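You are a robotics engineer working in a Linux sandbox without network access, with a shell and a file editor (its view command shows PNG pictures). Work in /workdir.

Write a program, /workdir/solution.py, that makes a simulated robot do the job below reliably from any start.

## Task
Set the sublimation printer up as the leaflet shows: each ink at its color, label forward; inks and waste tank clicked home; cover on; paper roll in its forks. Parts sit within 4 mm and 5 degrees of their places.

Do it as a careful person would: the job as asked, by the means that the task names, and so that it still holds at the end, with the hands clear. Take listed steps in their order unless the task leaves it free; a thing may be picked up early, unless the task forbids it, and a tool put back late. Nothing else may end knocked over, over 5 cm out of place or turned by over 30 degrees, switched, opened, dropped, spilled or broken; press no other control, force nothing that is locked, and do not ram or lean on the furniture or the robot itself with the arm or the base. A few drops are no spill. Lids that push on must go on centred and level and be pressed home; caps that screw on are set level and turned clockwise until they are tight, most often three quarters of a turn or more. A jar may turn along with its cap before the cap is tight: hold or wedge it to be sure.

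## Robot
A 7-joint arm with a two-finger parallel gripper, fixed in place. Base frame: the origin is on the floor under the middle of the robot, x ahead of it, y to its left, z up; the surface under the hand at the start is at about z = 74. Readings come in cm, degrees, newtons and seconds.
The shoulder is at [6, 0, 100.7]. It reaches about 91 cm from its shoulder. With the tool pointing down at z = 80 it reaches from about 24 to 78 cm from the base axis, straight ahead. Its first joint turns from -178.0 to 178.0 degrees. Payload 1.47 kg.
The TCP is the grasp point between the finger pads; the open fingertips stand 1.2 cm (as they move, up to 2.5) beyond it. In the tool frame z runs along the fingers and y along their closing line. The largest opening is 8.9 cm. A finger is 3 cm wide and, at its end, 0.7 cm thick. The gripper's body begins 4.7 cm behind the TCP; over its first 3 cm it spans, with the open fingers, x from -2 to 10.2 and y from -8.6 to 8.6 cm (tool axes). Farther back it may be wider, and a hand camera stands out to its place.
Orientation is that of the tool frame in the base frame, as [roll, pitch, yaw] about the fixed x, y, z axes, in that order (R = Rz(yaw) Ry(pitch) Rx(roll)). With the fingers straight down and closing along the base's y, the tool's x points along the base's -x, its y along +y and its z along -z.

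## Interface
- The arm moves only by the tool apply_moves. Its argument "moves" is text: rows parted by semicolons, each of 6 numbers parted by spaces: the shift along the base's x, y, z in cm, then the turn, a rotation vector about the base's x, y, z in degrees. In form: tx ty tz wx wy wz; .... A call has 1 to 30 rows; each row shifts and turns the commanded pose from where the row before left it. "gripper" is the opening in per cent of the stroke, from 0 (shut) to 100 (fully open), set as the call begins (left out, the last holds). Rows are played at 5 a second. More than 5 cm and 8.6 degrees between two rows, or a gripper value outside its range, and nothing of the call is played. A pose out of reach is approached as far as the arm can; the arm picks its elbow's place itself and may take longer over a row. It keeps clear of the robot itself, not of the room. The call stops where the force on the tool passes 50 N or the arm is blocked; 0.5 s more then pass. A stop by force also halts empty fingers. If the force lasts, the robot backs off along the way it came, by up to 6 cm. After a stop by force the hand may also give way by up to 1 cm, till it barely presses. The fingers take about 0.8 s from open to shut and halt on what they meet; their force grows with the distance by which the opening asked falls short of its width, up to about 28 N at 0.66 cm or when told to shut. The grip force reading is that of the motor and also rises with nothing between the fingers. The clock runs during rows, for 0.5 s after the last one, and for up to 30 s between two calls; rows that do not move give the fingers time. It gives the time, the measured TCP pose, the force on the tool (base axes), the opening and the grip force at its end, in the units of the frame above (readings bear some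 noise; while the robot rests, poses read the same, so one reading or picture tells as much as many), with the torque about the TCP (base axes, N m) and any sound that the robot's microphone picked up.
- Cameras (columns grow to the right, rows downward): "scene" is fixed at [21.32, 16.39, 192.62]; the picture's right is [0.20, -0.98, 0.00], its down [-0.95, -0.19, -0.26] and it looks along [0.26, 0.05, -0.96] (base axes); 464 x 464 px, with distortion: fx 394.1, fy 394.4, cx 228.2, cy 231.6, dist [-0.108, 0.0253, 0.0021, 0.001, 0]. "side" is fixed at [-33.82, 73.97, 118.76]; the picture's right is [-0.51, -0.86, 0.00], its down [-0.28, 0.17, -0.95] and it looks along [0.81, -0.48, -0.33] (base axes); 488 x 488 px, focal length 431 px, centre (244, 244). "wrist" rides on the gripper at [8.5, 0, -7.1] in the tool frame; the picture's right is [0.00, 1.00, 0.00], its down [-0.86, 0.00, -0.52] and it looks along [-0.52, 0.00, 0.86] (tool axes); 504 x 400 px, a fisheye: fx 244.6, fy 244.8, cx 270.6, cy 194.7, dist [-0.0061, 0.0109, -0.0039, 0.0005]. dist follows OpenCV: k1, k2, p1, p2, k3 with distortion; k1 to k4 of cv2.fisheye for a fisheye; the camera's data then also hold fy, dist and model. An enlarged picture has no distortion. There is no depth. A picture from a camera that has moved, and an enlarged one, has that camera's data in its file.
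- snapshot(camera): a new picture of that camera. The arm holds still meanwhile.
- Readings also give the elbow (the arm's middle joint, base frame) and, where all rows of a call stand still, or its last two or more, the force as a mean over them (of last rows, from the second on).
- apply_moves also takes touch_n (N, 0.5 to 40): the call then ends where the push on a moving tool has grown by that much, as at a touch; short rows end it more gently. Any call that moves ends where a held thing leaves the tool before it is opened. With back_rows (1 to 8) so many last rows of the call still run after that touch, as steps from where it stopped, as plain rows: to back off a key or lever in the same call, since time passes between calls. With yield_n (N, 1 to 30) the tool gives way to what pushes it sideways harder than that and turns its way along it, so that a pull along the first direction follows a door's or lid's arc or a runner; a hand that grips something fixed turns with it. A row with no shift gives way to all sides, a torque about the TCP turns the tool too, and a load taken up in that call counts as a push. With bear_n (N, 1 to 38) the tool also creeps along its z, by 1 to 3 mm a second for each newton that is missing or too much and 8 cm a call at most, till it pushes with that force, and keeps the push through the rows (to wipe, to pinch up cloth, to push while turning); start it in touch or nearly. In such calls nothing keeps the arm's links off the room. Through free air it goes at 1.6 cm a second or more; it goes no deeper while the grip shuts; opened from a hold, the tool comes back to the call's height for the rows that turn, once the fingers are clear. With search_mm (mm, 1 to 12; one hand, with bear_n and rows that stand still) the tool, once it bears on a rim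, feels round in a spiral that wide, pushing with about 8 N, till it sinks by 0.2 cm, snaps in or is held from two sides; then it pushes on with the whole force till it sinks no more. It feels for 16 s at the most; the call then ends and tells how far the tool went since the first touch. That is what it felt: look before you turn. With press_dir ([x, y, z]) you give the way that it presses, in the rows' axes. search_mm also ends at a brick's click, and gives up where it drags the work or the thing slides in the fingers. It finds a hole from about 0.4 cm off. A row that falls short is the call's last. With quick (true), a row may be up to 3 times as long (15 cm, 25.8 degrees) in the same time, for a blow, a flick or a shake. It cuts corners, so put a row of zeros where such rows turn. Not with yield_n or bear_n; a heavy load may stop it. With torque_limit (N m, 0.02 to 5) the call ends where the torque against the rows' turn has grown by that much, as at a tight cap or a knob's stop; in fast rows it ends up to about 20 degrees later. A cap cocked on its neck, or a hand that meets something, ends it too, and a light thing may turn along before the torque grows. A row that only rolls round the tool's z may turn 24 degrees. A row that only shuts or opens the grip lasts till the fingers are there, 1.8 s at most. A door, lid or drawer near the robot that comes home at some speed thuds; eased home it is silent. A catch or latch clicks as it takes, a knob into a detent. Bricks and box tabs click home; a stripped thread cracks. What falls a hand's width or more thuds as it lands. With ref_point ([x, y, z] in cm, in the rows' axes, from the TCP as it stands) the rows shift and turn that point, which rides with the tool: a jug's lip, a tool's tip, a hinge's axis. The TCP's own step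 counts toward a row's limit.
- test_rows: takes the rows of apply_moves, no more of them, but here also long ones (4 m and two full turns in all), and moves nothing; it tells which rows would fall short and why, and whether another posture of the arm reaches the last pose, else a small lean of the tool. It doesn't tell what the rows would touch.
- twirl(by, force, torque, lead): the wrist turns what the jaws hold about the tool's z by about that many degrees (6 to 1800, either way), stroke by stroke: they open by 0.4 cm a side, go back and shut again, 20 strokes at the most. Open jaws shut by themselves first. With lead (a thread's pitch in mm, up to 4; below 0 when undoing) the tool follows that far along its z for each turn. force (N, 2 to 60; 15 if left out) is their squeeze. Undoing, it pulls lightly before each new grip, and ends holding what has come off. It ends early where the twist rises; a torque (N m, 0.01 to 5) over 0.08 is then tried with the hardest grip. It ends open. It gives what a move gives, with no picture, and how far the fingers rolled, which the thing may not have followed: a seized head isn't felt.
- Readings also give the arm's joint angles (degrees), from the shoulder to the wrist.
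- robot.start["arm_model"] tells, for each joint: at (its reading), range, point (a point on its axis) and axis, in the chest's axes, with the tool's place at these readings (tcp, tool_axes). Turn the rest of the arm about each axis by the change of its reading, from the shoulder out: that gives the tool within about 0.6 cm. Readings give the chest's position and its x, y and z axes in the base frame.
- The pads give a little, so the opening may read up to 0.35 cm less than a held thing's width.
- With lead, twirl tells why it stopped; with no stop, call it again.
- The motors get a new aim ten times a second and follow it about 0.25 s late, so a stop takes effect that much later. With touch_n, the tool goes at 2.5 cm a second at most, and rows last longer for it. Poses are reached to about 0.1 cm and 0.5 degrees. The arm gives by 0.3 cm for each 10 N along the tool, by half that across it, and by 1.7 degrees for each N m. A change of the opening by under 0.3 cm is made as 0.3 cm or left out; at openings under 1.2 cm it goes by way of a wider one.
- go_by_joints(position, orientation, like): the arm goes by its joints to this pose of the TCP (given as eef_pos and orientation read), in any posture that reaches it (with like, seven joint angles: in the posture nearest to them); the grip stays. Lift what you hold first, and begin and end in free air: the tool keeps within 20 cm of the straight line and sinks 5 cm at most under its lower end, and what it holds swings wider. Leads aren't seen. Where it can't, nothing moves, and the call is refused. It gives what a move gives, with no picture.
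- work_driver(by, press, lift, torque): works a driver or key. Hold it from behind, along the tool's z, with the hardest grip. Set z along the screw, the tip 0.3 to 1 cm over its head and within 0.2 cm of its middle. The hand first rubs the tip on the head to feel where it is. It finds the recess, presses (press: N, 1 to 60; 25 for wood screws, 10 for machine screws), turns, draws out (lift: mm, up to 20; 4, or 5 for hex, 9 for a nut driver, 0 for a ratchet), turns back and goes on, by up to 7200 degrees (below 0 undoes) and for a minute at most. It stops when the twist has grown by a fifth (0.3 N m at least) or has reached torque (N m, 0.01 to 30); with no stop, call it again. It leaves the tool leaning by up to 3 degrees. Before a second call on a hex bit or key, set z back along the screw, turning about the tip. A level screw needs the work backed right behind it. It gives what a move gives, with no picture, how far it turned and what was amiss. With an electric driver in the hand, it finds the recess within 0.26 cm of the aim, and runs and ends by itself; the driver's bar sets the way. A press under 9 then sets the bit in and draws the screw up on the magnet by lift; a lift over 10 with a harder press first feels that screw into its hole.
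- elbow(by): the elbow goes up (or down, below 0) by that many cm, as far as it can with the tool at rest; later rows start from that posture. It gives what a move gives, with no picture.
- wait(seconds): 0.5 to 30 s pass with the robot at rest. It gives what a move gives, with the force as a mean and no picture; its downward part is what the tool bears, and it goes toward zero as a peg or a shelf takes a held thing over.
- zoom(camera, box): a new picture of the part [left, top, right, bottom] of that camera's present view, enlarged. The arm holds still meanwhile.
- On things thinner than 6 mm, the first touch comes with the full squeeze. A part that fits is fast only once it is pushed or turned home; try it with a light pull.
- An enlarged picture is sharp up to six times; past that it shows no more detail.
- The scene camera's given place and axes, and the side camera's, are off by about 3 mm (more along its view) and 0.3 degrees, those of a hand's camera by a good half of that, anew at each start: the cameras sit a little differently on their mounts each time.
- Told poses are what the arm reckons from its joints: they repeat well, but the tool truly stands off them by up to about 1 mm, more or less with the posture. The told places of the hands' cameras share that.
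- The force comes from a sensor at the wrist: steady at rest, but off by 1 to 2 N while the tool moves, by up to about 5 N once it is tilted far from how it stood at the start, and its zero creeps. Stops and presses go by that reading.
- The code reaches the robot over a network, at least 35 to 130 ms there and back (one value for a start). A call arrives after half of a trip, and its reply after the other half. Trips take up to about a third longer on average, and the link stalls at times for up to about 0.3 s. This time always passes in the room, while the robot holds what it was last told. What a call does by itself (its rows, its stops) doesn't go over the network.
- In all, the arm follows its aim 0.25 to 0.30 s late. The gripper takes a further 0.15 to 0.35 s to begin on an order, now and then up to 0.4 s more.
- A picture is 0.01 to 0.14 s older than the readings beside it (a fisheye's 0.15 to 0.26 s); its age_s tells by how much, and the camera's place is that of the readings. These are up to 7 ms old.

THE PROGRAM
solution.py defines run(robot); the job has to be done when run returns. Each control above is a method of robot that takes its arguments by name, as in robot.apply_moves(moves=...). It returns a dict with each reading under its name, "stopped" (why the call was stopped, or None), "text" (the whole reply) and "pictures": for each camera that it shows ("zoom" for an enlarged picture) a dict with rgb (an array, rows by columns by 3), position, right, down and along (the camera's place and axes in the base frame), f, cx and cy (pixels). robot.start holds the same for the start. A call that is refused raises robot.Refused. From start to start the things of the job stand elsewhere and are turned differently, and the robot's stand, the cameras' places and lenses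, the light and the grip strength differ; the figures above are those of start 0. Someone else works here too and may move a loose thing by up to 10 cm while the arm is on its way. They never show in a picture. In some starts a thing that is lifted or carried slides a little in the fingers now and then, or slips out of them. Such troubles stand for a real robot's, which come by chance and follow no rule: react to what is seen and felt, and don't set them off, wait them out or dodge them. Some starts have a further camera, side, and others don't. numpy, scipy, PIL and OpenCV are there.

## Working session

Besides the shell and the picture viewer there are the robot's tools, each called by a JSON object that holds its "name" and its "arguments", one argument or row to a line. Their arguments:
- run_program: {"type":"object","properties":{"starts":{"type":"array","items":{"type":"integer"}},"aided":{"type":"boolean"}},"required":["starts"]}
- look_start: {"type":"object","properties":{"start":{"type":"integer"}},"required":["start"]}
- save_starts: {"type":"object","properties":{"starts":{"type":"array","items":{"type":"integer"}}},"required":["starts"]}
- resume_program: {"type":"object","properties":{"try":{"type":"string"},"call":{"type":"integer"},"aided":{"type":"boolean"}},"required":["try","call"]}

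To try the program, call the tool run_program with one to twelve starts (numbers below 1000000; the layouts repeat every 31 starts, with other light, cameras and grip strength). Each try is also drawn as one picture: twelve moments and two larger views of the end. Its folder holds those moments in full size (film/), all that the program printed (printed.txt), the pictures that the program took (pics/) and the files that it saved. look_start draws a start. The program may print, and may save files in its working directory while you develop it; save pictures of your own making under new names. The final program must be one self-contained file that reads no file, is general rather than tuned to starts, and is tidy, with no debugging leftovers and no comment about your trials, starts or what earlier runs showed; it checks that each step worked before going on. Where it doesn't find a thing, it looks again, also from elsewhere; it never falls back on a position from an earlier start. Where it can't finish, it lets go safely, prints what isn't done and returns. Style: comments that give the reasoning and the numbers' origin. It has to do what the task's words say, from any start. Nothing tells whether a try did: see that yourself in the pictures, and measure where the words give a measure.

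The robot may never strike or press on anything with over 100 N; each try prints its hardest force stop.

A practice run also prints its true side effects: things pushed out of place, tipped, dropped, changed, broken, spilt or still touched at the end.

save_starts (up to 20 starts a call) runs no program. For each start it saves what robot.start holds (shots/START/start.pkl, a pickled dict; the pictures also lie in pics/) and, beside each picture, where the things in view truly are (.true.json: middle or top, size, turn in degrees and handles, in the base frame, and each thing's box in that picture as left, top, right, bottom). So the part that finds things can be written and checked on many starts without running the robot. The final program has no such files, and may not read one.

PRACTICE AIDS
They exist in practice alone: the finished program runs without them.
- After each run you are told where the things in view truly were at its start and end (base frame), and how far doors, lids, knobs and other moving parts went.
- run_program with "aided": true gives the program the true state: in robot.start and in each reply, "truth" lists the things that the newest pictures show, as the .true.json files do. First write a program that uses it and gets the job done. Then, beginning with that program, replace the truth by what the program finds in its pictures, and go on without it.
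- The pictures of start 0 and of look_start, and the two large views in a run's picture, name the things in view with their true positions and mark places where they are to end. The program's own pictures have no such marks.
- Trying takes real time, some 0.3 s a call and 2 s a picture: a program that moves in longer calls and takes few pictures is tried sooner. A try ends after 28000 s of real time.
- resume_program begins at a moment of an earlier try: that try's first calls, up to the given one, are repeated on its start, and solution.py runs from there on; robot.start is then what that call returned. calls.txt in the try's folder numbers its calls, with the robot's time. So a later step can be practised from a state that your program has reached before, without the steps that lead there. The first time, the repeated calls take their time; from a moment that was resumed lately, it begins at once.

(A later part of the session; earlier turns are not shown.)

```bash
cd /workdir && cat src/40_vision.py src/50_things.py
```

```text
# ----------------------------------------------------------------------------
# Pictures, and fitting shapes to them.
# ----------------------------------------------------------------------------


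def camera_pose(picture):
    axes = np.c_[picture["right"], picture["down"], picture["along"]]
    return pose(Rotation.from_matrix(axes).as_matrix(), picture["position"])


def lookup(image, pixels):
    """The image's values at pixel positions (..., 2), interpolated; a pixel's middle is at .5."""
    flat = pixels.reshape(-1, 2).astype(np.float32) - 0.5
    count = len(flat)
    flat = np.resize(flat, (count // 1024 + 1, 1024, 2))  # remap takes no very long rows
    values = cv2.remap(image, flat, None, cv2.INTER_LINEAR, borderMode=cv2.BORDER_REPLICATE)
    return values.reshape(-1, *image.shape[2:])[:count].reshape(pixels.shape[:-1] + image.shape[2:])


class View:
    """An enlarged (so undistorted) picture, its camera's pose, and the boxes known to block the sight."""

    # Hue and least saturation of each colour. Wood is yellowish too, but duller and redder.
    HUES = {"yellow": (50, 0.5), "wood": (30, 0.2), "green": (135, 0.2), "cyan": (197, 0.35), "magenta": (333, 0.3)}

    def __init__(self, picture, camera, blinds=()):
        self.camera, self.eye, self.blinds = camera, camera[:3, 3], list(blinds)
        self.focal, self.centre = picture["f"], np.array([picture["cx"], picture["cy"]])
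        rgb = cv2.GaussianBlur(np.asarray(picture["rgb"], np.float32), (0, 0), 0.8)
        self.size = np.array(rgb.shape[1::-1])
        # Most of any view is grey bench and grey printer, which gives the camera's colour cast.
        tint = (rgb / (rgb.mean(axis=2, keepdims=True) + 1))[::4, ::4].reshape(-1, 3)
        grey = np.ptp(tint, axis=1)
        self.rgb = rgb / np.median(tint[grey <= np.percentile(grey, 50)], axis=0).clip(0.5)
        # In logarithms an edge has the same step in light and in shade.
        self.log = np.log(self.rgb + 20)
        self.vivid = np.ptp(self.rgb, axis=2) / (self.rgb.max(axis=2) + 10)
        self.gaudy = np.ptp(self.rgb, axis=2) / np.median(self.rgb)  # low where a dark face only mirrors a colour
        self.cache = {}

    def behind(self, boxes):
        """The same view with more blinds."""
        view = copy.copy(self)
        view.blinds = self.blinds + [box for box in boxes if box.distance(self.eye) > 0]
        return view

    def pixels(self, local):
        """Pixel positions of points given in the camera's frame."""
        return self.centre + self.focal * local[..., :2] / np.maximum(local[..., 2:], 0.1)

    def sees(self, points, margin=4):
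        """Which points (base frame) are in the picture and not behind a known blind."""
        local = apply(inverse(self.camera), points)
        pixels = self.pixels(local)
        free = (local[..., 2] > 2) & (pixels > margin).all(axis=-1) & (pixels < self.size - margin).all(axis=-1)
        for box in self.blinds:
            if free.any():
                free[free] = ~box.hides(self.eye, points[free])
        return free

    def values(self, image, points):
        return lookup(image, self.pixels(apply(inverse(self.camera), points)))

    def mark(self, colour):
        """A map that is higher by about 1 where the colour shows than on the greys around it."""
        if colour not in self.cache:
            if colour == "black":
                image = -self.log.max(axis=2) / 0.28
            elif colour == "white":
                image = self.log.min(axis=2) / 0.45
            else:
                hue = cv2.cvtColor(self.rgb.astype(np.float32), cv2.COLOR_RGB2HSV)[..., 0]
                wanted, least = self.HUES[colour]
                off = np.abs((hue - wanted + 180) % 360 - 180)
                image = np.clip((self.vivid - least) / 0.15, 0, 1) * np.clip((22 - off) / 10, 0, 1)
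            self.cache[colour] = image.astype(np.float32)
        return self.cache[colour]

    def edge_maps(self, slack):
        """For 8 directions, how surely (0 to 1) an edge runs that way within slack pixels."""
        if "edges" not in self.cache:
            dx, dy = (cv2.Sobel(self.log, cv2.CV_32F, *order, scale=0.125) for order in ((1, 0), (0, 1)))
            xx, yy, xy = (cv2.GaussianBlur(m.mean(axis=2), (0, 0), 1.0) for m in (dx * dx, dy * dy, dx * dy))
            strength = np.hypot(xx - yy, 2 * xy) ** 0.5
            grain = np.median(strength) + 3e-4
            sure = 1 - np.exp(-np.maximum(strength / grain - 1.6, 0) / 3)
            across = np.arctan2(2 * xy, xx - yy) / 2
            self.cache["edges"] = [(sure * np.sin(across - k * np.pi / 8) ** 16).astype(np.float32) for k in range(8)]
        if slack not in self.cache:
            disc = cv2.getStructuringElement(cv2.MORPH_ELLIPSE, (2 * slack + 1,) * 2)
            self.cache[slack] = np.stack([cv2.GaussianBlur(cv2.dilate(m, disc), (0, 0), 0.3 + slack / 2)
                                          for m in self.cache["edges"]], axis=2)
        return self.cache[slack]

    def rate_colour(self, look, poses, careful=False):
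        """For each pose, how much more (0 to 1) the colour shows on the thing's patch than off it."""
        local = inverse(self.camera) @ poses
        levels = []
        for rows in (look.marked, look.plain):
            points = apply(local, rows[:, :3])
            facing = -((rows[:, 3:] @ local[:, :3, :3].transpose(0, 2, 1)) * unit(points)).sum(axis=2)
            weight = np.where(rows[:, 3:].any(axis=1), np.maximum(facing - 0.15, 0), 0.5)
            if careful:
                weight = weight * self.sees(apply(poses[len(poses) // 2], rows[:, :3]))
            levels.append((lookup(self.mark(look.colour), self.pixels(points)), weight))
        (marked, on), (plain, off) = levels

        def mean(values, weight):
            return (values * weight).sum(axis=1, keepdims=True) / (weight.sum(axis=1, keepdims=True) + 1e-6)

        # The patch must stand out all over and to all sides; the rim of some larger dark thing does only half.
        return np.minimum(mean(np.clip(marked - mean(plain, off), 0, 1), on),
                          mean(np.clip(mean(marked, on) - plain, 0, 1), off))[:, 0]

    def rate_edges(self, shape, poses, slack):
        """For each pose, how well (0 to 1) the shape's edges are met within slack cm; and which points are in sight.

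        The poses must lie close together: the middle one decides which edges show.
        """
        middle = poses[len(poses) // 2]
        eye = apply(inverse(middle), self.eye)
        points, along = shape.seen_from(eye)
        free = self.sees(apply(middle, points))
        if free.sum() < 8:
            return np.zeros(len(poses)), np.zeros(1, bool)
        points, along = points[free], along[free]
        local = inverse(self.camera) @ poses
        pixels = self.pixels(apply(local, points))
        way = self.pixels(apply(local, points + 0.01 * along)) - pixels
        way = np.round(np.arctan2(way[..., 1], way[..., 0]) * 8 / np.pi).astype(int) % 8
        maps = self.edge_maps(int(np.clip(round(slack * self.focal / length(eye)), 1, 10)))
        column, row = np.clip(pixels, 0, self.size - 1).astype(int).transpose(2, 0, 1)
        return maps[row, column, way].mean(axis=1), free

    def trace(self, shape, local, reach):
        """Find the edges near those of a shape posed in the camera's frame, within reach cm.

        Gives the shape's points, the pixels where their edges lie, the edges' normals and
        weights that turn a miss in pixels into one in standard deviations.
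        """
        points, along = shape.seen_from(inverse(local)[:3, 3])
        free = self.sees(apply(self.camera @ local, points), margin=6)
        points, along = points[free], along[free]
        if not len(points):
            return points, np.zeros((0, 2)), np.zeros((0, 2)), np.zeros(0)
        seen = apply(local, points)
        pixels = self.pixels(seen)
        way = unit(self.pixels(apply(local, points + 0.01 * along)) - pixels)
        normal = way[:, ::-1] * [-1, 1]
        scale = self.focal / seen[:, 2]
        span = np.maximum(reach * scale, 1.5)
        steps = np.arange(-np.ceil(min(span.max() * 1.5, 30)) - 2, np.ceil(min(span.max() * 1.5, 30)) + 2.1, 0.5)
        strip = (pixels[:, None, None] + steps[:, None, None] * normal[:, None, None]
                 + np.arange(-3, 4, 1.5)[:, None] * way[:, None, None])
        profile = lookup(self.log, strip).mean(axis=2)
        slope = length(profile[:, 4:] - profile[:, :-4])
        steps = steps[3:-3]
        before, top, after = slope[:, :-2], slope[:, 1:-1], slope[:, 2:]
        # A step of 6 % over two pixels is a clear edge; grain alone gives under 2 %.
        merit = (top >= before) * (top > after) * np.sqrt(top) * (1 - np.exp(-(top / 0.05) ** 2))
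        merit = merit * np.exp(-(steps / span[:, None]) ** 2)
        rows, best = np.arange(len(points)), merit.argmax(axis=1)
        before, top, after = before[rows, best], top[rows, best], after[rows, best]
        offset = steps[best] + 0.25 * np.clip((before - after) / np.minimum(before - 2 * top + after, -1e-9), -1, 1)
        clear = (merit[rows, best] > 0) * (1 - np.exp(-(top / 0.05) ** 2))
        return points, pixels + offset[:, None] * normal, normal, clear / np.hypot(0.4, 0.025 * scale)


def fit(shape, views, place, spread, reaches=(0.3, 0.2, 0.12, 0.08), start=0.0):
    """Adjust some unknowns till the shape's edges lie on those in the views.

    place(v, view) gives the shape's pose in that view's camera frame for the unknowns v, which
    are expected to be zero give or take spread. Returns v and the share of edge points that match.
    """
    v, share = start + np.zeros(len(spread)), 0.0
    for reach in reaches:
        traces = [view.trace(shape, place(v, view), reach) for view in views]
        if sum(len(trace[0]) for trace in traces) < 10:
            return v, 0.0

        def misses(u):
            return np.concatenate([((view.pixels(apply(place(u, view), points)) - found) * normal).sum(axis=1) * weight
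                                   for view, (points, found, normal, weight) in zip(views, traces)])

        miss = misses(v)
        jac = np.stack([(misses(v + 1e-3 * e) - miss) / 1e-3 for e in np.eye(len(v))], axis=1)
        prior, step = 1 / np.square(spread), np.zeros(len(v))
        for _ in range(6):
            # Neighbours on one edge err alike, so five points count as one; outliers count little.
            weight = 0.2 / (1 + ((miss + jac @ step) / (reach / 0.06)) ** 2) ** 2
            step = -np.linalg.solve(jac.T @ (weight[:, None] * jac) + np.diag(prior), jac.T @ (weight * miss) + prior * v)
        v = v + step
        clear = np.concatenate([trace[3] > 0.3 * trace[3].max(initial=0) for trace in traces])
        share = float(np.mean(clear & (np.abs(miss + jac @ step) < 2.0)))
    return v, share


def refit(shape, views, guess, spread, pivot=None, **options):
    """Fit a shape's pose; the spread is that of shifts along and turns about the pivot frame's axes."""
    pivot = shift(guess[:3, 3]) if pivot is None else pivot
    rest = inverse(pivot) @ guess
    v, share = fit(shape, views, lambda u, view: inverse(view.camera) @ pivot @ nudge(u) @ rest, spread, **options)
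    return pivot @ nudge(v) @ rest, share


def best_match(view, shape, look, batches, adjust, slack=0.25, tries=4):
    """The best of many guessed poses, fitted: (score, pose). Each batch holds like poses.

    adjust(guess) fits a guess and gives the pose and the share of its edge points that match.
    """
    rated = []
    for poses in batches:
        edges, in_sight = view.rate_edges(shape, poses, slack)
        scores = (edges + 0.6 * view.rate_colour(look, poses, True)) * min(1.0, 0.5 + in_sight.mean())
        rated.append((scores.max(), poses[scores.argmax()]))
    best = (0.0, None)
    for _, guess in sorted(rated, key=lambda pair: -pair[0])[:tries]:
        found, share = adjust(guess)
        best = max(best, (match_score(view, shape, look, found, share), found), key=lambda pair: pair[0])
    return best


def match_score(view, shape, look, found, share):
    """0 to 1: edges, colour and blank faces must all agree, and a glimpse counts less than a full sight."""
    edges, in_sight = view.rate_edges(shape, found[None], 0.08)
    colours = view.rate_colour(look, found[None], True)[0]
    points, normals = np.split(shape.blank, 2, axis=1)
    points = apply(found, points[(normals * unit(apply(inverse(found), view.eye) - points)).sum(axis=1) > 0.4])
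    for aside in np.vstack([view.camera[:3, :2].T, -view.camera[:3, :2].T]):  # well clear of whatever stands near
        points = points[view.sees(points + 0.6 * aside)]
    blemished = (view.values(view.gaudy, points) > 0.4) | (view.values(view.edge_maps(1), points).max(axis=1) > 0.55)
    return ((edges[0] + share) / 2 * min(1.0, 0.2 + 1.3 * colours) * min(1.0, 0.45 + 0.8 * in_sight.mean())
            * max(0.0, 1 - 1.5 * blemished.sum() / (len(blemished) + 4)))


def guesses(view, kind, look, rests, places, count=24):
    """Batches of likely poses of a thing that rests on one of the places, going by colour."""
    scale = view.focal / max(length(view.eye - places.mean(axis=0)), 1.0)
    image = view.mark(look.colour)
    blur = min(0.25 * look.size * scale, 12.0)
    blobs = cv2.GaussianBlur(image, (0, 0), blur) - cv2.GaussianBlur(image, (0, 0), 5 * blur)
    found = []
    for number, rest in enumerate(rests):
        mark = apply(rest, look.middle)
        seeds = places + [0, 0, mark[2]]
        strength = view.values(blobs, seeds + 0.6 * Z)
        order = np.argsort(-strength)[:min(9000, int((strength > 0.12).sum()))]
        seeds = seeds[order][view.sees(seeds[order] + 0.6 * Z)][:3000]
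        if not len(seeds):
            continue
        for yaw in np.arange(0, kind.period(rest), kind.yaw_step):
            poses = np.tile(turn(Z, yaw) @ shift(-mark) @ rest, (len(seeds), 1, 1))
            poses[:, :3, 3] += seeds
            scores = view.rate_colour(look, poses)
            for _ in range(5):  # the best few places for this yaw
                k = scores.argmax()
                if scores[k] < 0.25:
                    break
                found.append((scores[k], number, yaw, seeds[k], poses[k]))
                scores[length(seeds - seeds[k]) < 2.5] = 0
    kept = []
    for entry in sorted(found, key=lambda entry: -entry[0]):
        alike = [k for k in kept if k[1] == entry[1] and length(k[3] - entry[3]) < 3]
        if len(kept) < count * len(rests) and sum(abs(k[2] - entry[2]) < 45 for k in alike) < 3:
            kept.append(entry)
    steps = grid(*[np.arange(-0.8, 0.81, 0.4)] * 2, [0])
    return [np.array([shift(step) @ entry[4] for step in steps]) for entry in kept]


# ----------------------------------------------------------------------------
# The printer and its parts. Sizes were measured from pictures of them.
# The printer's frame: origin on the bench under its middle, x to its right, y to its back.
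# ----------------------------------------------------------------------------

BENCH_HEIGHT = 74.0  # as the task gives it; the printer's fit corrects it
DECK = 10.7  # the printer's top
RIM = 11.45  # the top of the ink bay's frame
ROW_Y = -5.21  # the slots and the tank's well lie on one line
SLOT_XS = -13.84 + 3.015 * np.arange(4)
WELL_X = 12.53
FORK_Y = 7.22
INK_COLOURS = ("black", "cyan", "magenta", "yellow")

PRINTER_BOXES = [Box((-18, 18), (-11.5, 11.5), (0, DECK)), Box((-15.43, -3.2), (-8.2, -2.2), (DECK, RIM)),
                 Box((-13, -12), (4.6, 9.8), (DECK, 15.6)), Box((12, 13), (4.6, 9.8), (DECK, 15.6))]

# What the hand keeps out of around the printer: the bench, the next table, the wall, the shelf,
# the leaflet that leans on it, and the next job's things further along the bench.
BENCH = Box((-45, 130), (-24, 46), (-20, 0))
KEEP_OUT = [BENCH, Box((-130, -46), (-36, 46), (-20, 1)), Box((-130, -58), (-36, 46), (0, 12)),
            Box((-130, 130), (45, 70), (-20, 120)), Box((-25.5, 25.5), (22.3, 46), (0, 10.3)),
            Box((-23.5, 23.5), (0, 20), (0, 29.5), shift(0, 23.3, 10) @ turn(X, -23)),
            Box((50.5, 130), (-20, 12), (0, 11)), Box((59, 130), (14, 46), (0, 32))]


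class Kind:
    """What is known of one kind of thing, in its own frame: z up as fitted, origin under its middle."""

    def __init__(self, shape, boxes, look, rests=(np.eye(4),), yaw_step=12.0, grips=(), landmarks=(), spins=(0,)):
        self.shape, self.boxes, self.look = shape, boxes, look
        self.yaw_step = yaw_step
        self.grips = grips  # (box, index of the axis that the fingers close along, cost)
        self.landmarks = landmarks  # spots that show how it sits in the hand
        self.spins = [turn(X, angle) for angle in spins]  # turns that change nothing of a round thing
        self.surface = np.vstack([box.surface(2.0) for box in boxes])
        self.top = self.surface[:, 2].max()
        self.middle = boxes[0].frame[:3, 3]
        # The ways it can lie on a level surface, the usual one first.
        self.rests = [shift(0, 0, -apply(r, self.surface)[:, 2].min()) @ r for r in rests]

    def period(self, rest):
        """All parts look the same turned half round their z, so upright half the yaws are enough."""
        return 180 if abs(rest[2, 2]) > 0.9 and self is not PRINTER else 360


def printer_kind():
    lines = outline(-18, 18, -11.5, 11.5, DECK) + outline(-11.84, 11.84, 1.81, 2.64, DECK)  # top, paper slit
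    lines += outline(-0.88, 8.14, -8.0, -2.99, DECK) + outline(9.96, 15.11, -8.08, -2.36, DECK)  # notice, well
    for x in SLOT_XS:
        lines += outline(x - 1.1, x + 1.1, -10.92, -9.11, DECK)  # the colour labels
    bay = Solid(grid((-15.43, -3.2), (-8.2, -2.2), (DECK, RIM)), clear=True)
    dark = np.vstack([grid(np.linspace(-15.2, -3.4, 5), (-8, -5.2, -2.4), [RIM]), grid(np.linspace(-10, 10, 6), [2.22], [DECK])])
    light = np.vstack([grid((-14, -8, -2, 4, 10, 16), (0.3, 4), [DECK]), grid((-17, -1.8, 3, 17), (-9.5, -4), [DECK])])
    return Kind(Shape([bay], spots(grid((-2, 4, 10, 16), [-0.2], [DECK]), Z), lines), PRINTER_BOXES,
                Look("black", spots(dark), spots(light), (-9.3, ROW_Y, RIM), 5.0), yaw_step=3.0)


def ink_kind():
    """A dark case with a coloured cap. The label is on the narrow side that faces -y."""
    solids = [block(1.1, 2.5, 0, 5.62, chamfer=0.28), block(1.1, 2.5, 5.62, 7.0, rounding=0.2, buried=True)]
    flanks = np.vstack([spots(grid([1.1 * s], np.linspace(-1.8, 1.8, 6), np.linspace(1, 5, 6)), s * X) for s in (1, -1)])
    box = Box((-1.1, 1.1), (-2.5, 2.5), (0, 7))
    return Kind(Shape(solids, flanks, spacing=0.3), [box], None, [turn(Y, -90), turn(X, 90), np.eye(4)],
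                grips=[(box, 1, 0.0), (box, 0, 0.2), (box, 2, 0.6)], landmarks=skin(1.1, 2.5, 0, 1.8)[9:])


def ink_look(colour):
    if colour != "black":
        case = skin(1.1, 2.5, 2.5, 5.3)
        around = spots([(0, 3.8, 6.3), (0, -3.8, 6.3), (0, 1.5, 9), (0, -1.5, 9)])
        return Look(colour, skin(1.1, 2.5, 5.62, 7), np.vstack([case[case[:, 5] == 0], around]), (0, 0, 6.3), 1.6)
    # The black cap is glossy and often no darker than the case; so the whole ink is held against a ring round it.
    half, rings = np.array([1.1, 2.5, 3.5]), []
    steps = grid(*[(-1, -0.5, 0, 0.5, 1)] * 3)
    for axis, sign in itertools.product(range(3), (1, -1)):
        ring = steps[(steps[:, axis] == 0) & (np.abs(steps).max(axis=1) == 1)]
        rings.append(spots(ring * (half + 1.3) + 3.5 * Z + 0.5 * sign * half * np.eye(3)[axis], sign * np.eye(3)[axis]))
    return Look(colour, skin(1.1, 2.5, 0, 7), np.vstack(rings), (0, 0, 3.5), 4.0)


def handled_kind(body, handle, colour, body_grips, **build):
    """A block with a coloured handle along x on top: half widths and the height of each one's top."""
    (x, y, deck), (hx, hy, top) = body, handle
    solids = [block(x, y, 0, deck, **build), block(hx, hy, deck, top, rounding=0.2, buried=True)]
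    around = np.vstack([grid((-hx / 2, hx / 2), (-2.2, 2.2), [top - 0.5]), grid((-hx - 1.5, hx + 1.5), [0], [top - 0.5])])
    boxes = [Box((-x, x), (-y, y), (0, deck)), Box((-hx, hx), (-hy, hy), (deck, top))]
    grips = [(boxes[1], 1, 0.0), (boxes[1], 0, 1.2)] + [(boxes[0], axis, 0.9) for axis in body_grips]
    blank = spots(grid(np.linspace(-1.4, 1.4, 5), [0], [top]), Z)[:5 * (colour == "black")]
    return Kind(Shape(solids, blank), boxes, Look(colour, skin(hx, hy, deck, top), spots(around), (0, 0, (deck + top) / 2), 1.5),
                [np.eye(4), turn(X, 90), turn(Y, 90), turn(X, 180)], grips=grips,
                landmarks=spots(grid((-x, x), (-y, y), [deck]), Z))


def roll_kind():
    """Paper, two flanges and the axle, along x; here the origin is on the axis."""
    solids = [drum(-10.8, 10.8, 2.5), drum(10.8, 11.2, 2.8), drum(-11.2, -10.8, 2.8)]
    paper = grid(np.linspace(-9, 9, 7), (-1.5, 0, 1.5), [0])
    around = np.vstack([grid((-8, -3, 3, 8), (-4.2, 4.2), [1]), grid((-12.8, 12.8), (-1.8, 1.8), [0])])
    boxes = [Box((-11.2, 11.2), (-2.7, 2.7), (-2.8, 2.8)), Box((-13.8, 13.8), (-0.5, 0.5), (-0.5, 0.5))]
    # It weighs 2 N, so it can be held near an end too, if its middle is too near a wall.
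    grips = [(Box(xs, (-2.5, 2.5), (-0.9, 0.9)), 1, cost) for xs, cost in (((-3, 3), 0), ((3, 10), 2), ((-10, -3), 2))]
    return Kind(Shape(solids, spots(paper[paper[:, 1] == 0], Z), spacing=0.7), boxes, Look("white", spots(paper), spots(around), (0, 0, 0), 4.5),
                yaw_step=4.0, grips=grips,
                landmarks=spots(grid((-10.8, 10.8), (-1.0, 1.0), [2.6]), Z), spins=(0, 15, -15, 30, -30, 45, -45))


def cradle_kind():
    """The roll's wooden cradle: a board with chocks at its ends."""
    board = grid(np.linspace(-8, 8, 5), (-2.2, 0, 2.2), [0.8])
    around = np.vstack([grid((-6, 0, 6), (-4.5, 4.5), [1]), grid((-11, 11), (-1.5, 1.5), [1])])
    boxes = [Box((-9, 9), (-3, 3), (0, 0.9)), Box((5.5, 9), (-3.2, 3.2), (0, 2.3)), Box((-9, -5.5), (-3.2, 3.2), (0, 2.3))]
    return Kind(Shape([block(9, 3, 0, 0.8)], np.zeros((0, 6))), boxes, Look("wood", spots(board), spots(around), (0, 0, 0), 4.5),
                yaw_step=5.0)


PRINTER, INK, ROLL, CRADLE = printer_kind(), ink_kind(), roll_kind(), cradle_kind()
COVER = handled_kind((6.5, 3.4, 4.3), (2.2, 0.65, 5.9), "black", (1,), clear=True)
TANK = handled_kind((2.5, 2.8, 4.0), (1.75, 0.7, 5.8), "green", (0, 1), chamfer=0.2)


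class Part:
    """One thing on the bench, and where it belongs in the printer's frame."""

    def __init__(self, name, kind, home=None, entry=0.0, drops=(0.0,), clicks=False, look=None):
        self.name, self.kind, self.look = name, kind, look or kind.look
        self.home = home
        self.entry = entry  # how far above home it first meets the printer
        self.drops = drops  # heights above home at which it may be let go, the best first
        self.clicks = clicks
        self.pose = None  # in the base frame, while it is known
        self.level = True  # it stands on a level surface of known height
        self.facing_known = False  # an ink's label has been seen, or its back
        self.felt_home = False  # the hand has felt it arrive at its depth, or heard it click
        self.handled = False  # it has been lifted, so it may have come down anywhere
        self.misses = []  # (place, direction) of close looks that didn't show what they should
        self.setbacks = 0
        self.done = False

    def put(self, where):
        """Note its pose; a roll's spin about its own axis means nothing."""
        if where is not None and self.kind is ROLL:
            sideways = np.cross(Z, where[:3, 0])
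            where = pose(axes_from(np.cross(where[:3, 0], sideways), sideways), where[:3, 3])
        self.pose = where

    def misses_at(self, where):
        return [way for place, way in self.misses if length(place - apply(where, self.kind.middle)) < 2]

    def boxes(self, grown=0.0):
        return [] if self.pose is None else [box.at(self.pose, grown) for box in self.kind.boxes]


def job_parts():
    """The parts in the leaflet's order: inks, cover, tank, roll. The inks' homes are read off the labels."""
    inks = [Part(f"{colour} ink", INK, None, 3.85, (1.9, 2.3, 2.7), True, ink_look(colour)) for colour in INK_COLOURS]
    return inks + [Part("cover", COVER, shift(SLOT_XS.mean(), ROW_Y, DECK), 4.0),
                   Part("waste tank", TANK, shift(WELL_X, ROW_Y, DECK - 3.2), 3.2, (0.8, 1.4, 2.0), clicks=True),
                   Part("paper roll", ROLL, shift(0, FORK_Y, DECK + 3.5), 2.4)]
```

```bash
cd /workdir && cat src/60_robot.py src/70_plans.py
```

```text
# ----------------------------------------------------------------------------
# Moving the robot and taking pictures.
# ----------------------------------------------------------------------------


class Trouble(Exception):
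    """A step didn't work; the part is looked for again and the step repeated."""


class NoWay(Trouble):
    """A move wasn't begun."""


class Unsure(Trouble):
    """A look showed too little, but nothing is amiss."""


STILL = "0 0 0 0 0 0"
TOUCH = 6.0  # N; well over the 1 to 2 N by which the force reading is off in motion
DRAWN_IN = (-24, 0, 105, 0, 100)  # joints 2 to 6: the hand hangs 33 cm from the shoulder, 44 over the bench

# The robot's own stand: its plate, the arm's foot and the pole of the overhead camera.
STAND = [Box((-17, 17), (-16, 22), (0, 74.5)), Box((-1, 13), (-7, 7), (74, 96)), Box((-15, -7), (13, 21), (74, 220))]


class Driver:
    """The robot's controls, with paths checked against a list of obstacles."""

    def __init__(self, robot):
        self.robot, self.reading = robot, robot.start
        self.arm = Arm(robot.start)
        self.cameras = robot.start["pictures"]
        self.mount = inverse(self.tool) @ camera_pose(self.cameras["wrist"])
        self.mount_error = np.eye(4)  # in the tool's frame
        self.scene_error = np.eye(4)  # in the base frame
        self.load = None  # points on what is held, in the tool's frame

    @property
    def tool(self):
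        return tool_pose(self.reading)

    @property
    def joints(self):
        return np.array(self.reading["joint angles"], float)

    @property
    def opening(self):
        return max(self.reading["width"], 0.0)

    @property
    def force(self):
        return np.array(self.reading["wrist_force"], float)

    def heard_click(self):
        return any(word in str(self.reading.get("heard")) for word in ("snap", "click"))

    def call(self, control, touching=False, **arguments):
        """Run a control that moves. Gives whether it ended at a touch; any other stop is trouble."""
        try:
            self.reading = getattr(self.robot, control)(**arguments)
        except self.robot.Refused as refusal:
            raise NoWay(f"refused: {refusal}") from None
        stopped = self.reading["stopped"]
        if stopped and not (touching and "force on the tool changed" in stopped):
            raise Trouble(stopped)
        return bool(stopped)

    def rows(self, change, step=4.0, settle=0, **options):
        """Change the commanded pose along a straight line, by up to step cm a row."""
        count = int(np.clip(np.ceil(max(length(change[:3]) / step, length(change[3:]) / 7)), 1, 30 - settle))
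        row = " ".join(f"{value:.4f}" for value in change / count)
        return self.call("apply_moves", "touch_n" in options, moves=";".join([row] * count + [STILL] * settle), **options)

    def glide(self, goal, **options):
        return self.rows(difference(self.tool, goal), **options)

    def settle_at(self, goal):
        """Go straight to a pose and take out what is left of the arm's lag."""
        if self.glide(goal, settle=2, touch_n=TOUCH):
            raise Trouble("the hand met something")
        rest = difference(self.tool, goal)
        if length(rest[:3]) > 0.05 or length(rest[3:]) > 0.3:
            self.rows(0.8 * rest, settle=2)

    def set_opening(self, width):
        self.call("apply_moves", moves=STILL, gripper=float(np.clip(100 * width / FULL_OPENING, 0, 100)))

    def clearance(self, q, obstacles, opening, load, with_hand=True):
        """The smallest gap, for each posture, of arm, hand and load to the obstacles and to the robot."""
        if not len(q):
            return np.zeros(0)
        tools, points, _ = self.arm.forward(q)
        links = self.arm.links(points)
        least = np.minimum(gaps(links, Arm.LINK_RADII, obstacles + STAND[2:]),
                           gaps(links[:, 4:], Arm.LINK_RADII[4:], STAND[:2]))
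        centres, radii = hand_balls(opening)
        sets = [(apply(tools, centres), radii, 3)] + ([] if load is None else [(apply(tools, load), 0.0, 6)])
        for moved, sizes, count in sets:
            others = np.concatenate([points[:, 1:2], links[:, :count]], axis=1)  # links that it could fold onto
            apart = length(moved[:, ::3, None] - others[:, None]).min(axis=1) - np.r_[9, Arm.LINK_RADII[:count]]
            least = np.minimum(least, np.minimum(apart.min(axis=1), gaps(moved, sizes, STAND + obstacles * with_hand)))
        return least

    def route(self, goal, obstacles):
        """Postures from here to a goal posture: the lowest clear path along the straight line, or None.

        Low, slow and straight: should a load slip, it falls a short way and stays on the bench.
        """
        start = self.joints
        count = np.abs(goal - start).max() / 50
        if self.load is not None:  # short legs are slow ones
            count = max(1.4 * count, length((self.arm.forward(goal)[0][0] - self.tool)[:2, 3]) / 6)
        t = np.linspace(0, 1, int(np.ceil(count)) + 1)[:, None]
        plain = start + t * (goal - start)
        tools = self.arm.forward(plain)[0]
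        tools[:, :3, 3] = tools[0, :3, 3] + t * (tools[-1, :3, 3] - tools[0, :3, 3])
        inward = unit((self.arm.shoulder - tools[:, :3, 3]) * [1, 1, 0])
        needed = min(2.0, self.clearance(np.array([start, goal]), obstacles, self.opening, self.load).min() - 0.2)

        def detours():
            if self.load is not None:  # climb as late as can be
                for climb, rise in itertools.product(range(len(t) - 1, 1, -1), (0, 3)):
                    low = tools.copy()
                    low[:climb, 2, 3], low[climb:, 2, 3] = tools[0, 2, 3], tools[-1, 2, 3] + rise
                    yield self.arm.reach(low, plain, 12, False)[0][1:None if rise else -1]
            for rise, pull in ((0, 0), (4, 0), (8, 0), (13, 0), (8, 8), (19, 0), (16, 12), (26, 10), (26, 22)):
                raised = tools.copy()
                raised[:, :3, 3] += rise * Z + pull * inward
                via = self.arm.reach(raised, plain, 12, False)[0]
                yield via if rise else via[1:-1]
            for share in (0, 0.3, 0.6, 1):  # the last resort is to go by the joints alone, with the arm drawn in
                via = plain.copy()
                via[:, 1:4] += share * (DRAWN_IN[:3] - via[:, 1:4])
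                yield via if share else via[1:-1]

        for via in detours():
            path = np.vstack([start, via, goal])
            steps = np.abs(np.diff(path, axis=0)).max(axis=1)
            between = np.vstack([np.linspace(a, b, int(s / 3) + 2) for a, b, s in zip(path, path[1:], steps)])
            if steps.max() < 85 and self.clearance(between, obstacles, self.opening, self.load).min() >= needed:
                return path[1:]
        return None

    def travel(self, goal, obstacles):
        """Go to a posture through free air."""
        if np.abs(goal - self.joints).max() < 1:
            return
        path = self.route(goal, obstacles)
        if path is None:
            raise NoWay("no clear path")
        for q, tool in zip(path, self.arm.forward(path)[0]):
            angles = Rotation.from_matrix(tool[:3, :3]).as_euler("xyz", degrees=True)
            self.call("go_by_joints", position=tool[:3, 3].tolist(), orientation=angles.tolist(), like=q.tolist())

    def travel_to_any(self, goals, obstacles):
        """Go to the first of some postures to which there is a way; gives its index."""
        for index, goal in enumerate(goals[:10]):
            try:
                self.travel(goal, obstacles)
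                return index
            except NoWay:
                continue
        raise NoWay("the arm finds no way there")

    def effort(self, q, since=None):
        """The cost of a posture, with that of getting there."""
        return self.arm.strain(q) + np.abs(q - (self.joints if since is None else since)).sum(axis=-1) / 900

    def go_to_any(self, tools, costs, obstacles):
        """Go to the cheapest of some tool poses that can be reached with room to spare; gives its index."""
        index, q = self.arm.postures(tools)
        order = np.argsort(np.asarray(costs)[index] + self.effort(q))[:150]
        order = order[self.clearance(q[order], obstacles, self.opening, self.load) > 2.0]
        return index[order[self.travel_to_any(q[order], obstacles)]]

    def arm_boxes(self):
        """Boxes round the arm and the hand as they stand, for what they hide from the overhead camera."""
        tools, points, _ = self.arm.forward(self.joints)
        balls = zip(self.arm.links(points)[0], 0.85 * Arm.LINK_RADII)
        return ([Box(*[(-r, r)] * 3, shift(centre)) for centre, r in balls]
                + [box.at(tools[0], 0.3) for box in hand_boxes(self.opening)] + [Box((-4, 4), (-4, 4), (-28, -15), tools[0])])

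    def zoom(self, camera, points=None):
        """An enlarged picture that takes in the points, or else the whole view."""
        given = self.cameras[camera]
        size = np.array(given["rgb"].shape[1::-1], float)
        low, high = np.zeros(2), size
        if points is not None:
            wrist = camera == "wrist"
            eye = self.tool @ self.mount if wrist else self.scene_error @ camera_pose(given)
            local = apply(inverse(eye), points)
            off = np.arctan2(length(local[:, :2]), local[:, 2])
            # The hand's lens is a fisheye; beyond 55 degrees its enlarged picture is too coarse to use.
            radius = np.minimum(off, 0.96) if wrist else np.tan(np.minimum(off, 1.2))
            pixels = unit(local[:, :2]) * radius[:, None] * given["f"] + [given["cx"], given["cy"]]
            middle = (pixels.min(axis=0) + pixels.max(axis=0)) / 2
            half = np.clip(np.ptp(pixels, axis=0).max() / 2 + 3, size.max() / 12, size.min() / 2)
            middle = np.clip(middle, half, size - half)
            low, high = middle - half, middle + half
        if camera == "wrist":
            self.call("wait", seconds=0.5)  # its picture lags the arm by a quarter of a second
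        picture = self.robot.zoom(camera=camera, box=[float(v) for v in (*low, *high)])["pictures"]["zoom"]
        if camera != "wrist":
            return View(picture, self.scene_error @ camera_pose(picture), self.arm_boxes())
        tool = self.tool
        view = View(picture, tool @ self.mount_error @ inverse(tool) @ camera_pose(picture),
                    [box.at(tool, 0.15) for box in hand_boxes(self.opening)])
        view.tool = tool
        return view


# ----------------------------------------------------------------------------
# Choosing how to take a thing and how to set it down.
# ----------------------------------------------------------------------------

SPARE_OPENING = 1.6  # on the way down the fingers stand this much wider than what they take
RELEASE_OPENING = 0.8
STEEPEST = 68.0  # leaning more, the wrist would scrape the bench
STAGES = ((3.5, -4.5), (0, 6))  # the printer's top is free between bay and well, and between the forks


def lean(tools):
    """By how many degrees the tool leans from pointing straight down."""
    return np.degrees(np.arccos(np.clip(-tools[..., 2, 2], -1, 1)))


@functools.cache
def all_grasps(kind, step=15):
    """Every way to hold a thing, in steps of so many degrees: the tool's pose in the thing's frame, the
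    width, a cost, and a family number that is shared by grasps which differ only in where the pads sit."""
    found, family = [], 0
    for box, axis, base_cost in kind.grips:
        width = 2 * box.half[axis]
        u, v = np.delete(np.eye(3), axis, axis=0)
        pad = grid(np.linspace(-1.3, 1.3, 7), [0], fingertip(width) - np.linspace(0.15, 2.85, 10))  # 9 cm2
        offsets = np.array([shift(offset) for offset in grid(np.arange(-3.5, 3.6, 0.5), [0], np.arange(-5, 2.1, 0.25))])
        others = [other for other in kind.boxes if other.distance(box.frame[:3, 3]) > 0]
        centres, radii = hand_balls(width)
        palm = centres[:, 2] < -4
        for sign, angle in itertools.product((1, -1), np.radians(np.arange(0, 360, step))):
            tools = box.frame @ pose(axes_from(np.cos(angle) * u + np.sin(angle) * v, sign * np.eye(3)[axis])) @ offsets
            points = apply(tools, pad)
            touching = box.distance(points) <= 0
            area = 9 * touching.mean(axis=1)
            contact = (points * touching[..., None]).sum(axis=1) / np.maximum(touching.sum(axis=1), 1)[:, None]
            # Much pad on the thing, near its centre of mass, keeps it from turning in the fingers.
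            cost = base_cost + 2.5 / np.maximum(area, 0.1) + 0.12 * length(contact - kind.middle)
            good = area >= 2.2
            if kind is ROLL:  # the pads must reach well past its widest line, but not down to its cradle
                good &= np.abs(points[..., 2].min(axis=1) + 1.35) < 0.65
                others = []
            good[good] = hand_gaps(tools[good], [width], others, 0.3) >= 0.3
            good[good] = gaps(apply(tools[good], centres[palm]), radii[palm], kind.boxes) >= 0.8
            family += 1
            found += [(tool, width, c, family) for tool, c in zip(tools[good], cost[good])]
    return tuple(map(np.array, zip(*found)))


class Planner:
    """Finds grasps and postures. A goal is a pose for the thing, with the heights above it at which
    it may be let go, the height at which it starts to meet something, and a cost."""

    def __init__(self, driver):
        self.driver = driver

    def transfer(self, part, printer, obstacles):
        """Plans to take a part home, or else to the printer's top, turned so that the next grasp can."""
        kind, homes = part.kind, home_goals(part, printer)
        homing = self.usable(kind, homes, obstacles)
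        plans = self.pickings(kind, self.beginnings(kind, homing, part.pose, obstacles), homes, obstacles)
        if plans and (kind is ROLL or plans[0].cost < 4.4):  # two grasps cost that much at least
            return plans
        first = self.beginnings(kind, all_grasps(kind), part.pose, obstacles)
        if not len(first[0]):
            # In a tight corner try finer steps and next to no margin; the hand goes down by touch anyway.
            slim = [box.at(np.eye(4), -0.2) for box in obstacles] + [BENCH.at(printer)]
            first = self.beginnings(kind, all_grasps(kind, 4), part.pose, slim)
            plans = self.pickings(kind, first, homes, obstacles)
        for rest in kind.rests if len(first[0]) and kind is not ROLL else ():
            stages = []
            for (x, y), yaw in itertools.product(STAGES, range(0, kind.period(rest), 30)):
                where = printer @ shift(x, y, DECK) @ turn(Z, yaw) @ shift(-apply(rest, kind.middle) * [1, 1, 0]) @ rest
                if gaps(apply(shift(0, 0, 0.7) @ where, kind.surface)[None], 0.0, obstacles)[0] > 0.65:
                    onward = self.pickings(kind, self.beginnings(kind, homing, where, obstacles), homes, obstacles)
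                    stages.append(make_goal(where, cost=0.5 + onward[0].cost if onward else 9.0))
            plans += self.pickings(kind, first, sorted(stages, key=lambda goal: goal.cost)[:10], obstacles)
            if any(plan.goal.cost < 9.0 for plan in plans):
                break
        return sorted(plans, key=lambda plan: plan.cost)

    def unseen(self, kind, grasp, width):
        """0 if the hand's camera sees two of the held thing's landmarks, up to 1 if it sees none."""
        camera = grasp @ self.driver.mount
        points, normals = np.split(kind.landmarks, 2, axis=1)
        local = apply(inverse(camera), points)
        seen = np.abs(local[:, :2]).max(axis=1) < 0.97 * local[:, 2]  # the picture ends 45 degrees out
        seen &= (normals * unit(camera[:3, 3] - points)).sum(axis=1) > 0.3
        for body in kind.shape.solids + [box.at(grasp) for box in hand_boxes(width)]:
            seen &= ~body.hides(camera[:3, 3], points)
        return max(0.0, 1 - seen.sum() / 2)

    def stations(self, tools, widths, loads, obstacles, least_rises):
        """For each tool pose, the postures straight above it from which it can be reached, as lists
        of (posture, strain at the pose itself). They are high enough to travel from."""
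        arm = self.driver.arm
        found = [[] for _ in tools]
        index, q = arm.postures(tools)
        if not len(q):
            return found
        raised = tools.copy()
        for k in np.unique(index):
            options = np.array([shift(0, 0, least_rises[k] + extra) @ tools[k] for extra in (0, 2, 4, 7, 10)])
            room = np.minimum(hand_gaps(options, [widths[k]], obstacles, 2.3), gaps(apply(options, loads[k]), 0.0, obstacles))
            raised[k] = options[np.argmax(np.minimum(room, 2.3))]
        above, good = arm.reach(raised[index], q, 12, False)
        # Joints 1 and 3 may turn far while the elbow hardly moves, where the upper arm stands upright.
        good &= np.abs(above - q)[:, 3:].max(axis=1) < 40
        good &= length(arm.forward(above)[1][:, 3] - arm.forward(q)[1][:, 3]) < 20
        for posture in (q, above):
            good[good] = self.driver.clearance(posture[good], obstacles, 5.0, None, with_hand=False) > 1.0
        for k, posture, strain in zip(index[good], above[good], arm.strain(q[good])):
            found[k].append((posture, strain))
        return found

    def endings(self, kind, grasps, goals, obstacles, start=None):
        """The ways to bring a thing held by one of the grasps to one of the goals, a few for each family."""
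        tools, widths, costs, families = grasps
        ways = []
        for goal in goals:
            left = np.flatnonzero(lean(goal.pose @ tools) < STEEPEST)
            for number, drop in enumerate(goal.drops):
                ends = shift(0, 0, drop) @ goal.pose @ tools[left]
                room = np.zeros(len(left))
                for width in np.unique(widths[left]):
                    same = widths[left] == width
                    room[same] = hand_gaps(ends[same], [width, width + RELEASE_OPENING], obstacles, goal.margin)
                cost = costs[left] + goal.cost + 0.4 * number + (lean(ends) / 60) ** 2 + 0.08 / np.clip(room, 0.1, 1)
                cost[room < goal.margin] = np.inf
                for family in np.unique(families[left][np.isfinite(cost)]):
                    k = np.where(families[left] == family, cost, np.inf).argmin()
                    ways.append(SimpleNamespace(index=left[k], grasp=tools[left[k]], width=widths[left[k]], goal=goal,
                                                drop=drop, end=ends[k], cost=cost[k]))
        return sorted(ways, key=lambda way: way.cost)

    def finish(self, kind, ways, obstacles):
        """Those of the ways that the arm can end, each with its postures above the goal."""
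        loads = [apply(inverse(way.grasp), kind.surface) for way in ways]
        rises = [way.goal.entry - way.drop + 2.5 for way in ways]
        ends = np.array([way.end for way in ways]).reshape(-1, 4, 4)
        for way, postures in zip(ways, self.stations(ends, [way.width for way in ways], loads, obstacles, rises)):
            way.postures = postures
        return [way for way in ways if way.postures]

    def placings(self, kind, grasp, width, goals, obstacles):
        """Plans to set down what is held, the best first."""
        held = (grasp[None], np.array([width]), np.zeros(1), np.zeros(1))
        plans = [SimpleNamespace(**{**vars(way), "above": q, "cost": way.cost + strain + self.driver.effort(q)})
                 for way in self.finish(kind, self.endings(kind, held, goals, obstacles), obstacles)
                 for q, strain in way.postures]
        return sorted(plans, key=lambda plan: plan.cost)

    def usable(self, kind, goals, obstacles):
        """The grasps with which the hand has room at one of the goals."""
        tools, widths, *_ = grasps = all_grasps(kind)
        good = np.zeros(len(tools), bool)
        for goal, width in itertools.product(goals, np.unique(widths)):
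            ends = shift(0, 0, max(goal.drops)) @ goal.pose @ tools
            left = ~good & (widths == width) & (lean(ends) < STEEPEST)
            good[left] = hand_gaps(ends[left], [width, width + RELEASE_OPENING], obstacles, goal.margin) >= goal.margin
        return tuple(values[good] for values in grasps)

    def beginnings(self, kind, grasps, where, obstacles):
        """The grasps with which the arm can take a thing from where it is, and the tool's poses for them."""
        tools, widths, costs, families = grasps
        rows = [(tools[:0], widths[:0], costs[:0], families[:0], tools[:0])]
        for (number, spin), width in itertools.product(enumerate(kind.spins), np.unique(widths)):
            starts = where @ spin @ tools
            left = np.flatnonzero((widths == width) & (lean(starts) < STEEPEST))
            # 0.25 cm over the bench covers the errors of sight and arm; sideways more is worth having.
            room = hand_gaps(starts[left], [width, width + SPARE_OPENING], obstacles, 0.25)
            left, room = left[room >= 0.25], room[room >= 0.25]
            cost = costs[left] + (lean(starts[left]) / 60) ** 2 + 0.04 / np.minimum(room, 1)
            rows.append((tools[left], widths[left], cost, families[left] + 1000 * number, starts[left]))
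        *_, costs, families, starts = columns = [np.concatenate(column) for column in zip(*rows)]
        order = np.argsort(costs)
        leaders = order[np.unique(families[order], return_index=True)[1]]  # one try of the arm for each family
        index, q = self.driver.arm.postures(starts[leaders])
        index = index[self.driver.clearance(q, obstacles, 5.0, None, with_hand=False) > 1.0]
        order = order[np.isin(families[order], families[leaders[index]])]
        return [column[order] for column in columns]

    def pickings(self, kind, beginnings, goals, obstacles):
        """Plans that lead from one of the beginnings to one of the goals, the best first."""
        families = beginnings[3]
        if not len(families) or not goals:
            return []
        # The best few of each family are enough to go on with.
        keep = np.concatenate([np.flatnonzero(families == family)[:max(3, 60 // len(goals))] for family in np.unique(families)])
        tools, widths, costs, families, starts = (column[keep] for column in beginnings)
        ways = self.finish(kind, self.endings(kind, (tools, widths, costs, families), goals, obstacles)[:150], obstacles)
        used = sorted({way.index for way in ways})
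        loads = [apply(inverse(tools[k]), kind.surface) for k in used]
        hovers = dict(zip(used, self.stations(starts[used], widths[used] + SPARE_OPENING, loads, obstacles, [7.0] * len(used))))
        unseen = {k: self.unseen(kind, tools[k], widths[k]) for k in used}
        plans = []
        for way in ways:
            for (hover, first), (above, last) in itertools.product(hovers[way.index], way.postures):
                cost = way.cost + 2 * unseen[way.index] + first + last + self.driver.effort(hover) + self.driver.effort(above, hover)
                plans.append(SimpleNamespace(**{**vars(way), "start": starts[way.index], "hover": hover, "above": above, "cost": cost}))
        return sorted(plans, key=lambda plan: plan.cost)


def make_goal(where, entry=0.0, drops=(0.0,), margin=0.2, cost=0.0):
    return SimpleNamespace(pose=where, entry=entry, drops=drops, margin=margin, cost=cost)


def home_goals(part, printer):
    """The part's home in each of the turns that look the same; an ink has only one, for its label."""
    flips = (0,) if part.kind is INK else (0, 180)
    return [make_goal(printer @ part.home @ turn(Z, flip) @ spin, part.entry, part.drops, 0.45)
            for flip in flips for spin in part.kind.spins]
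```

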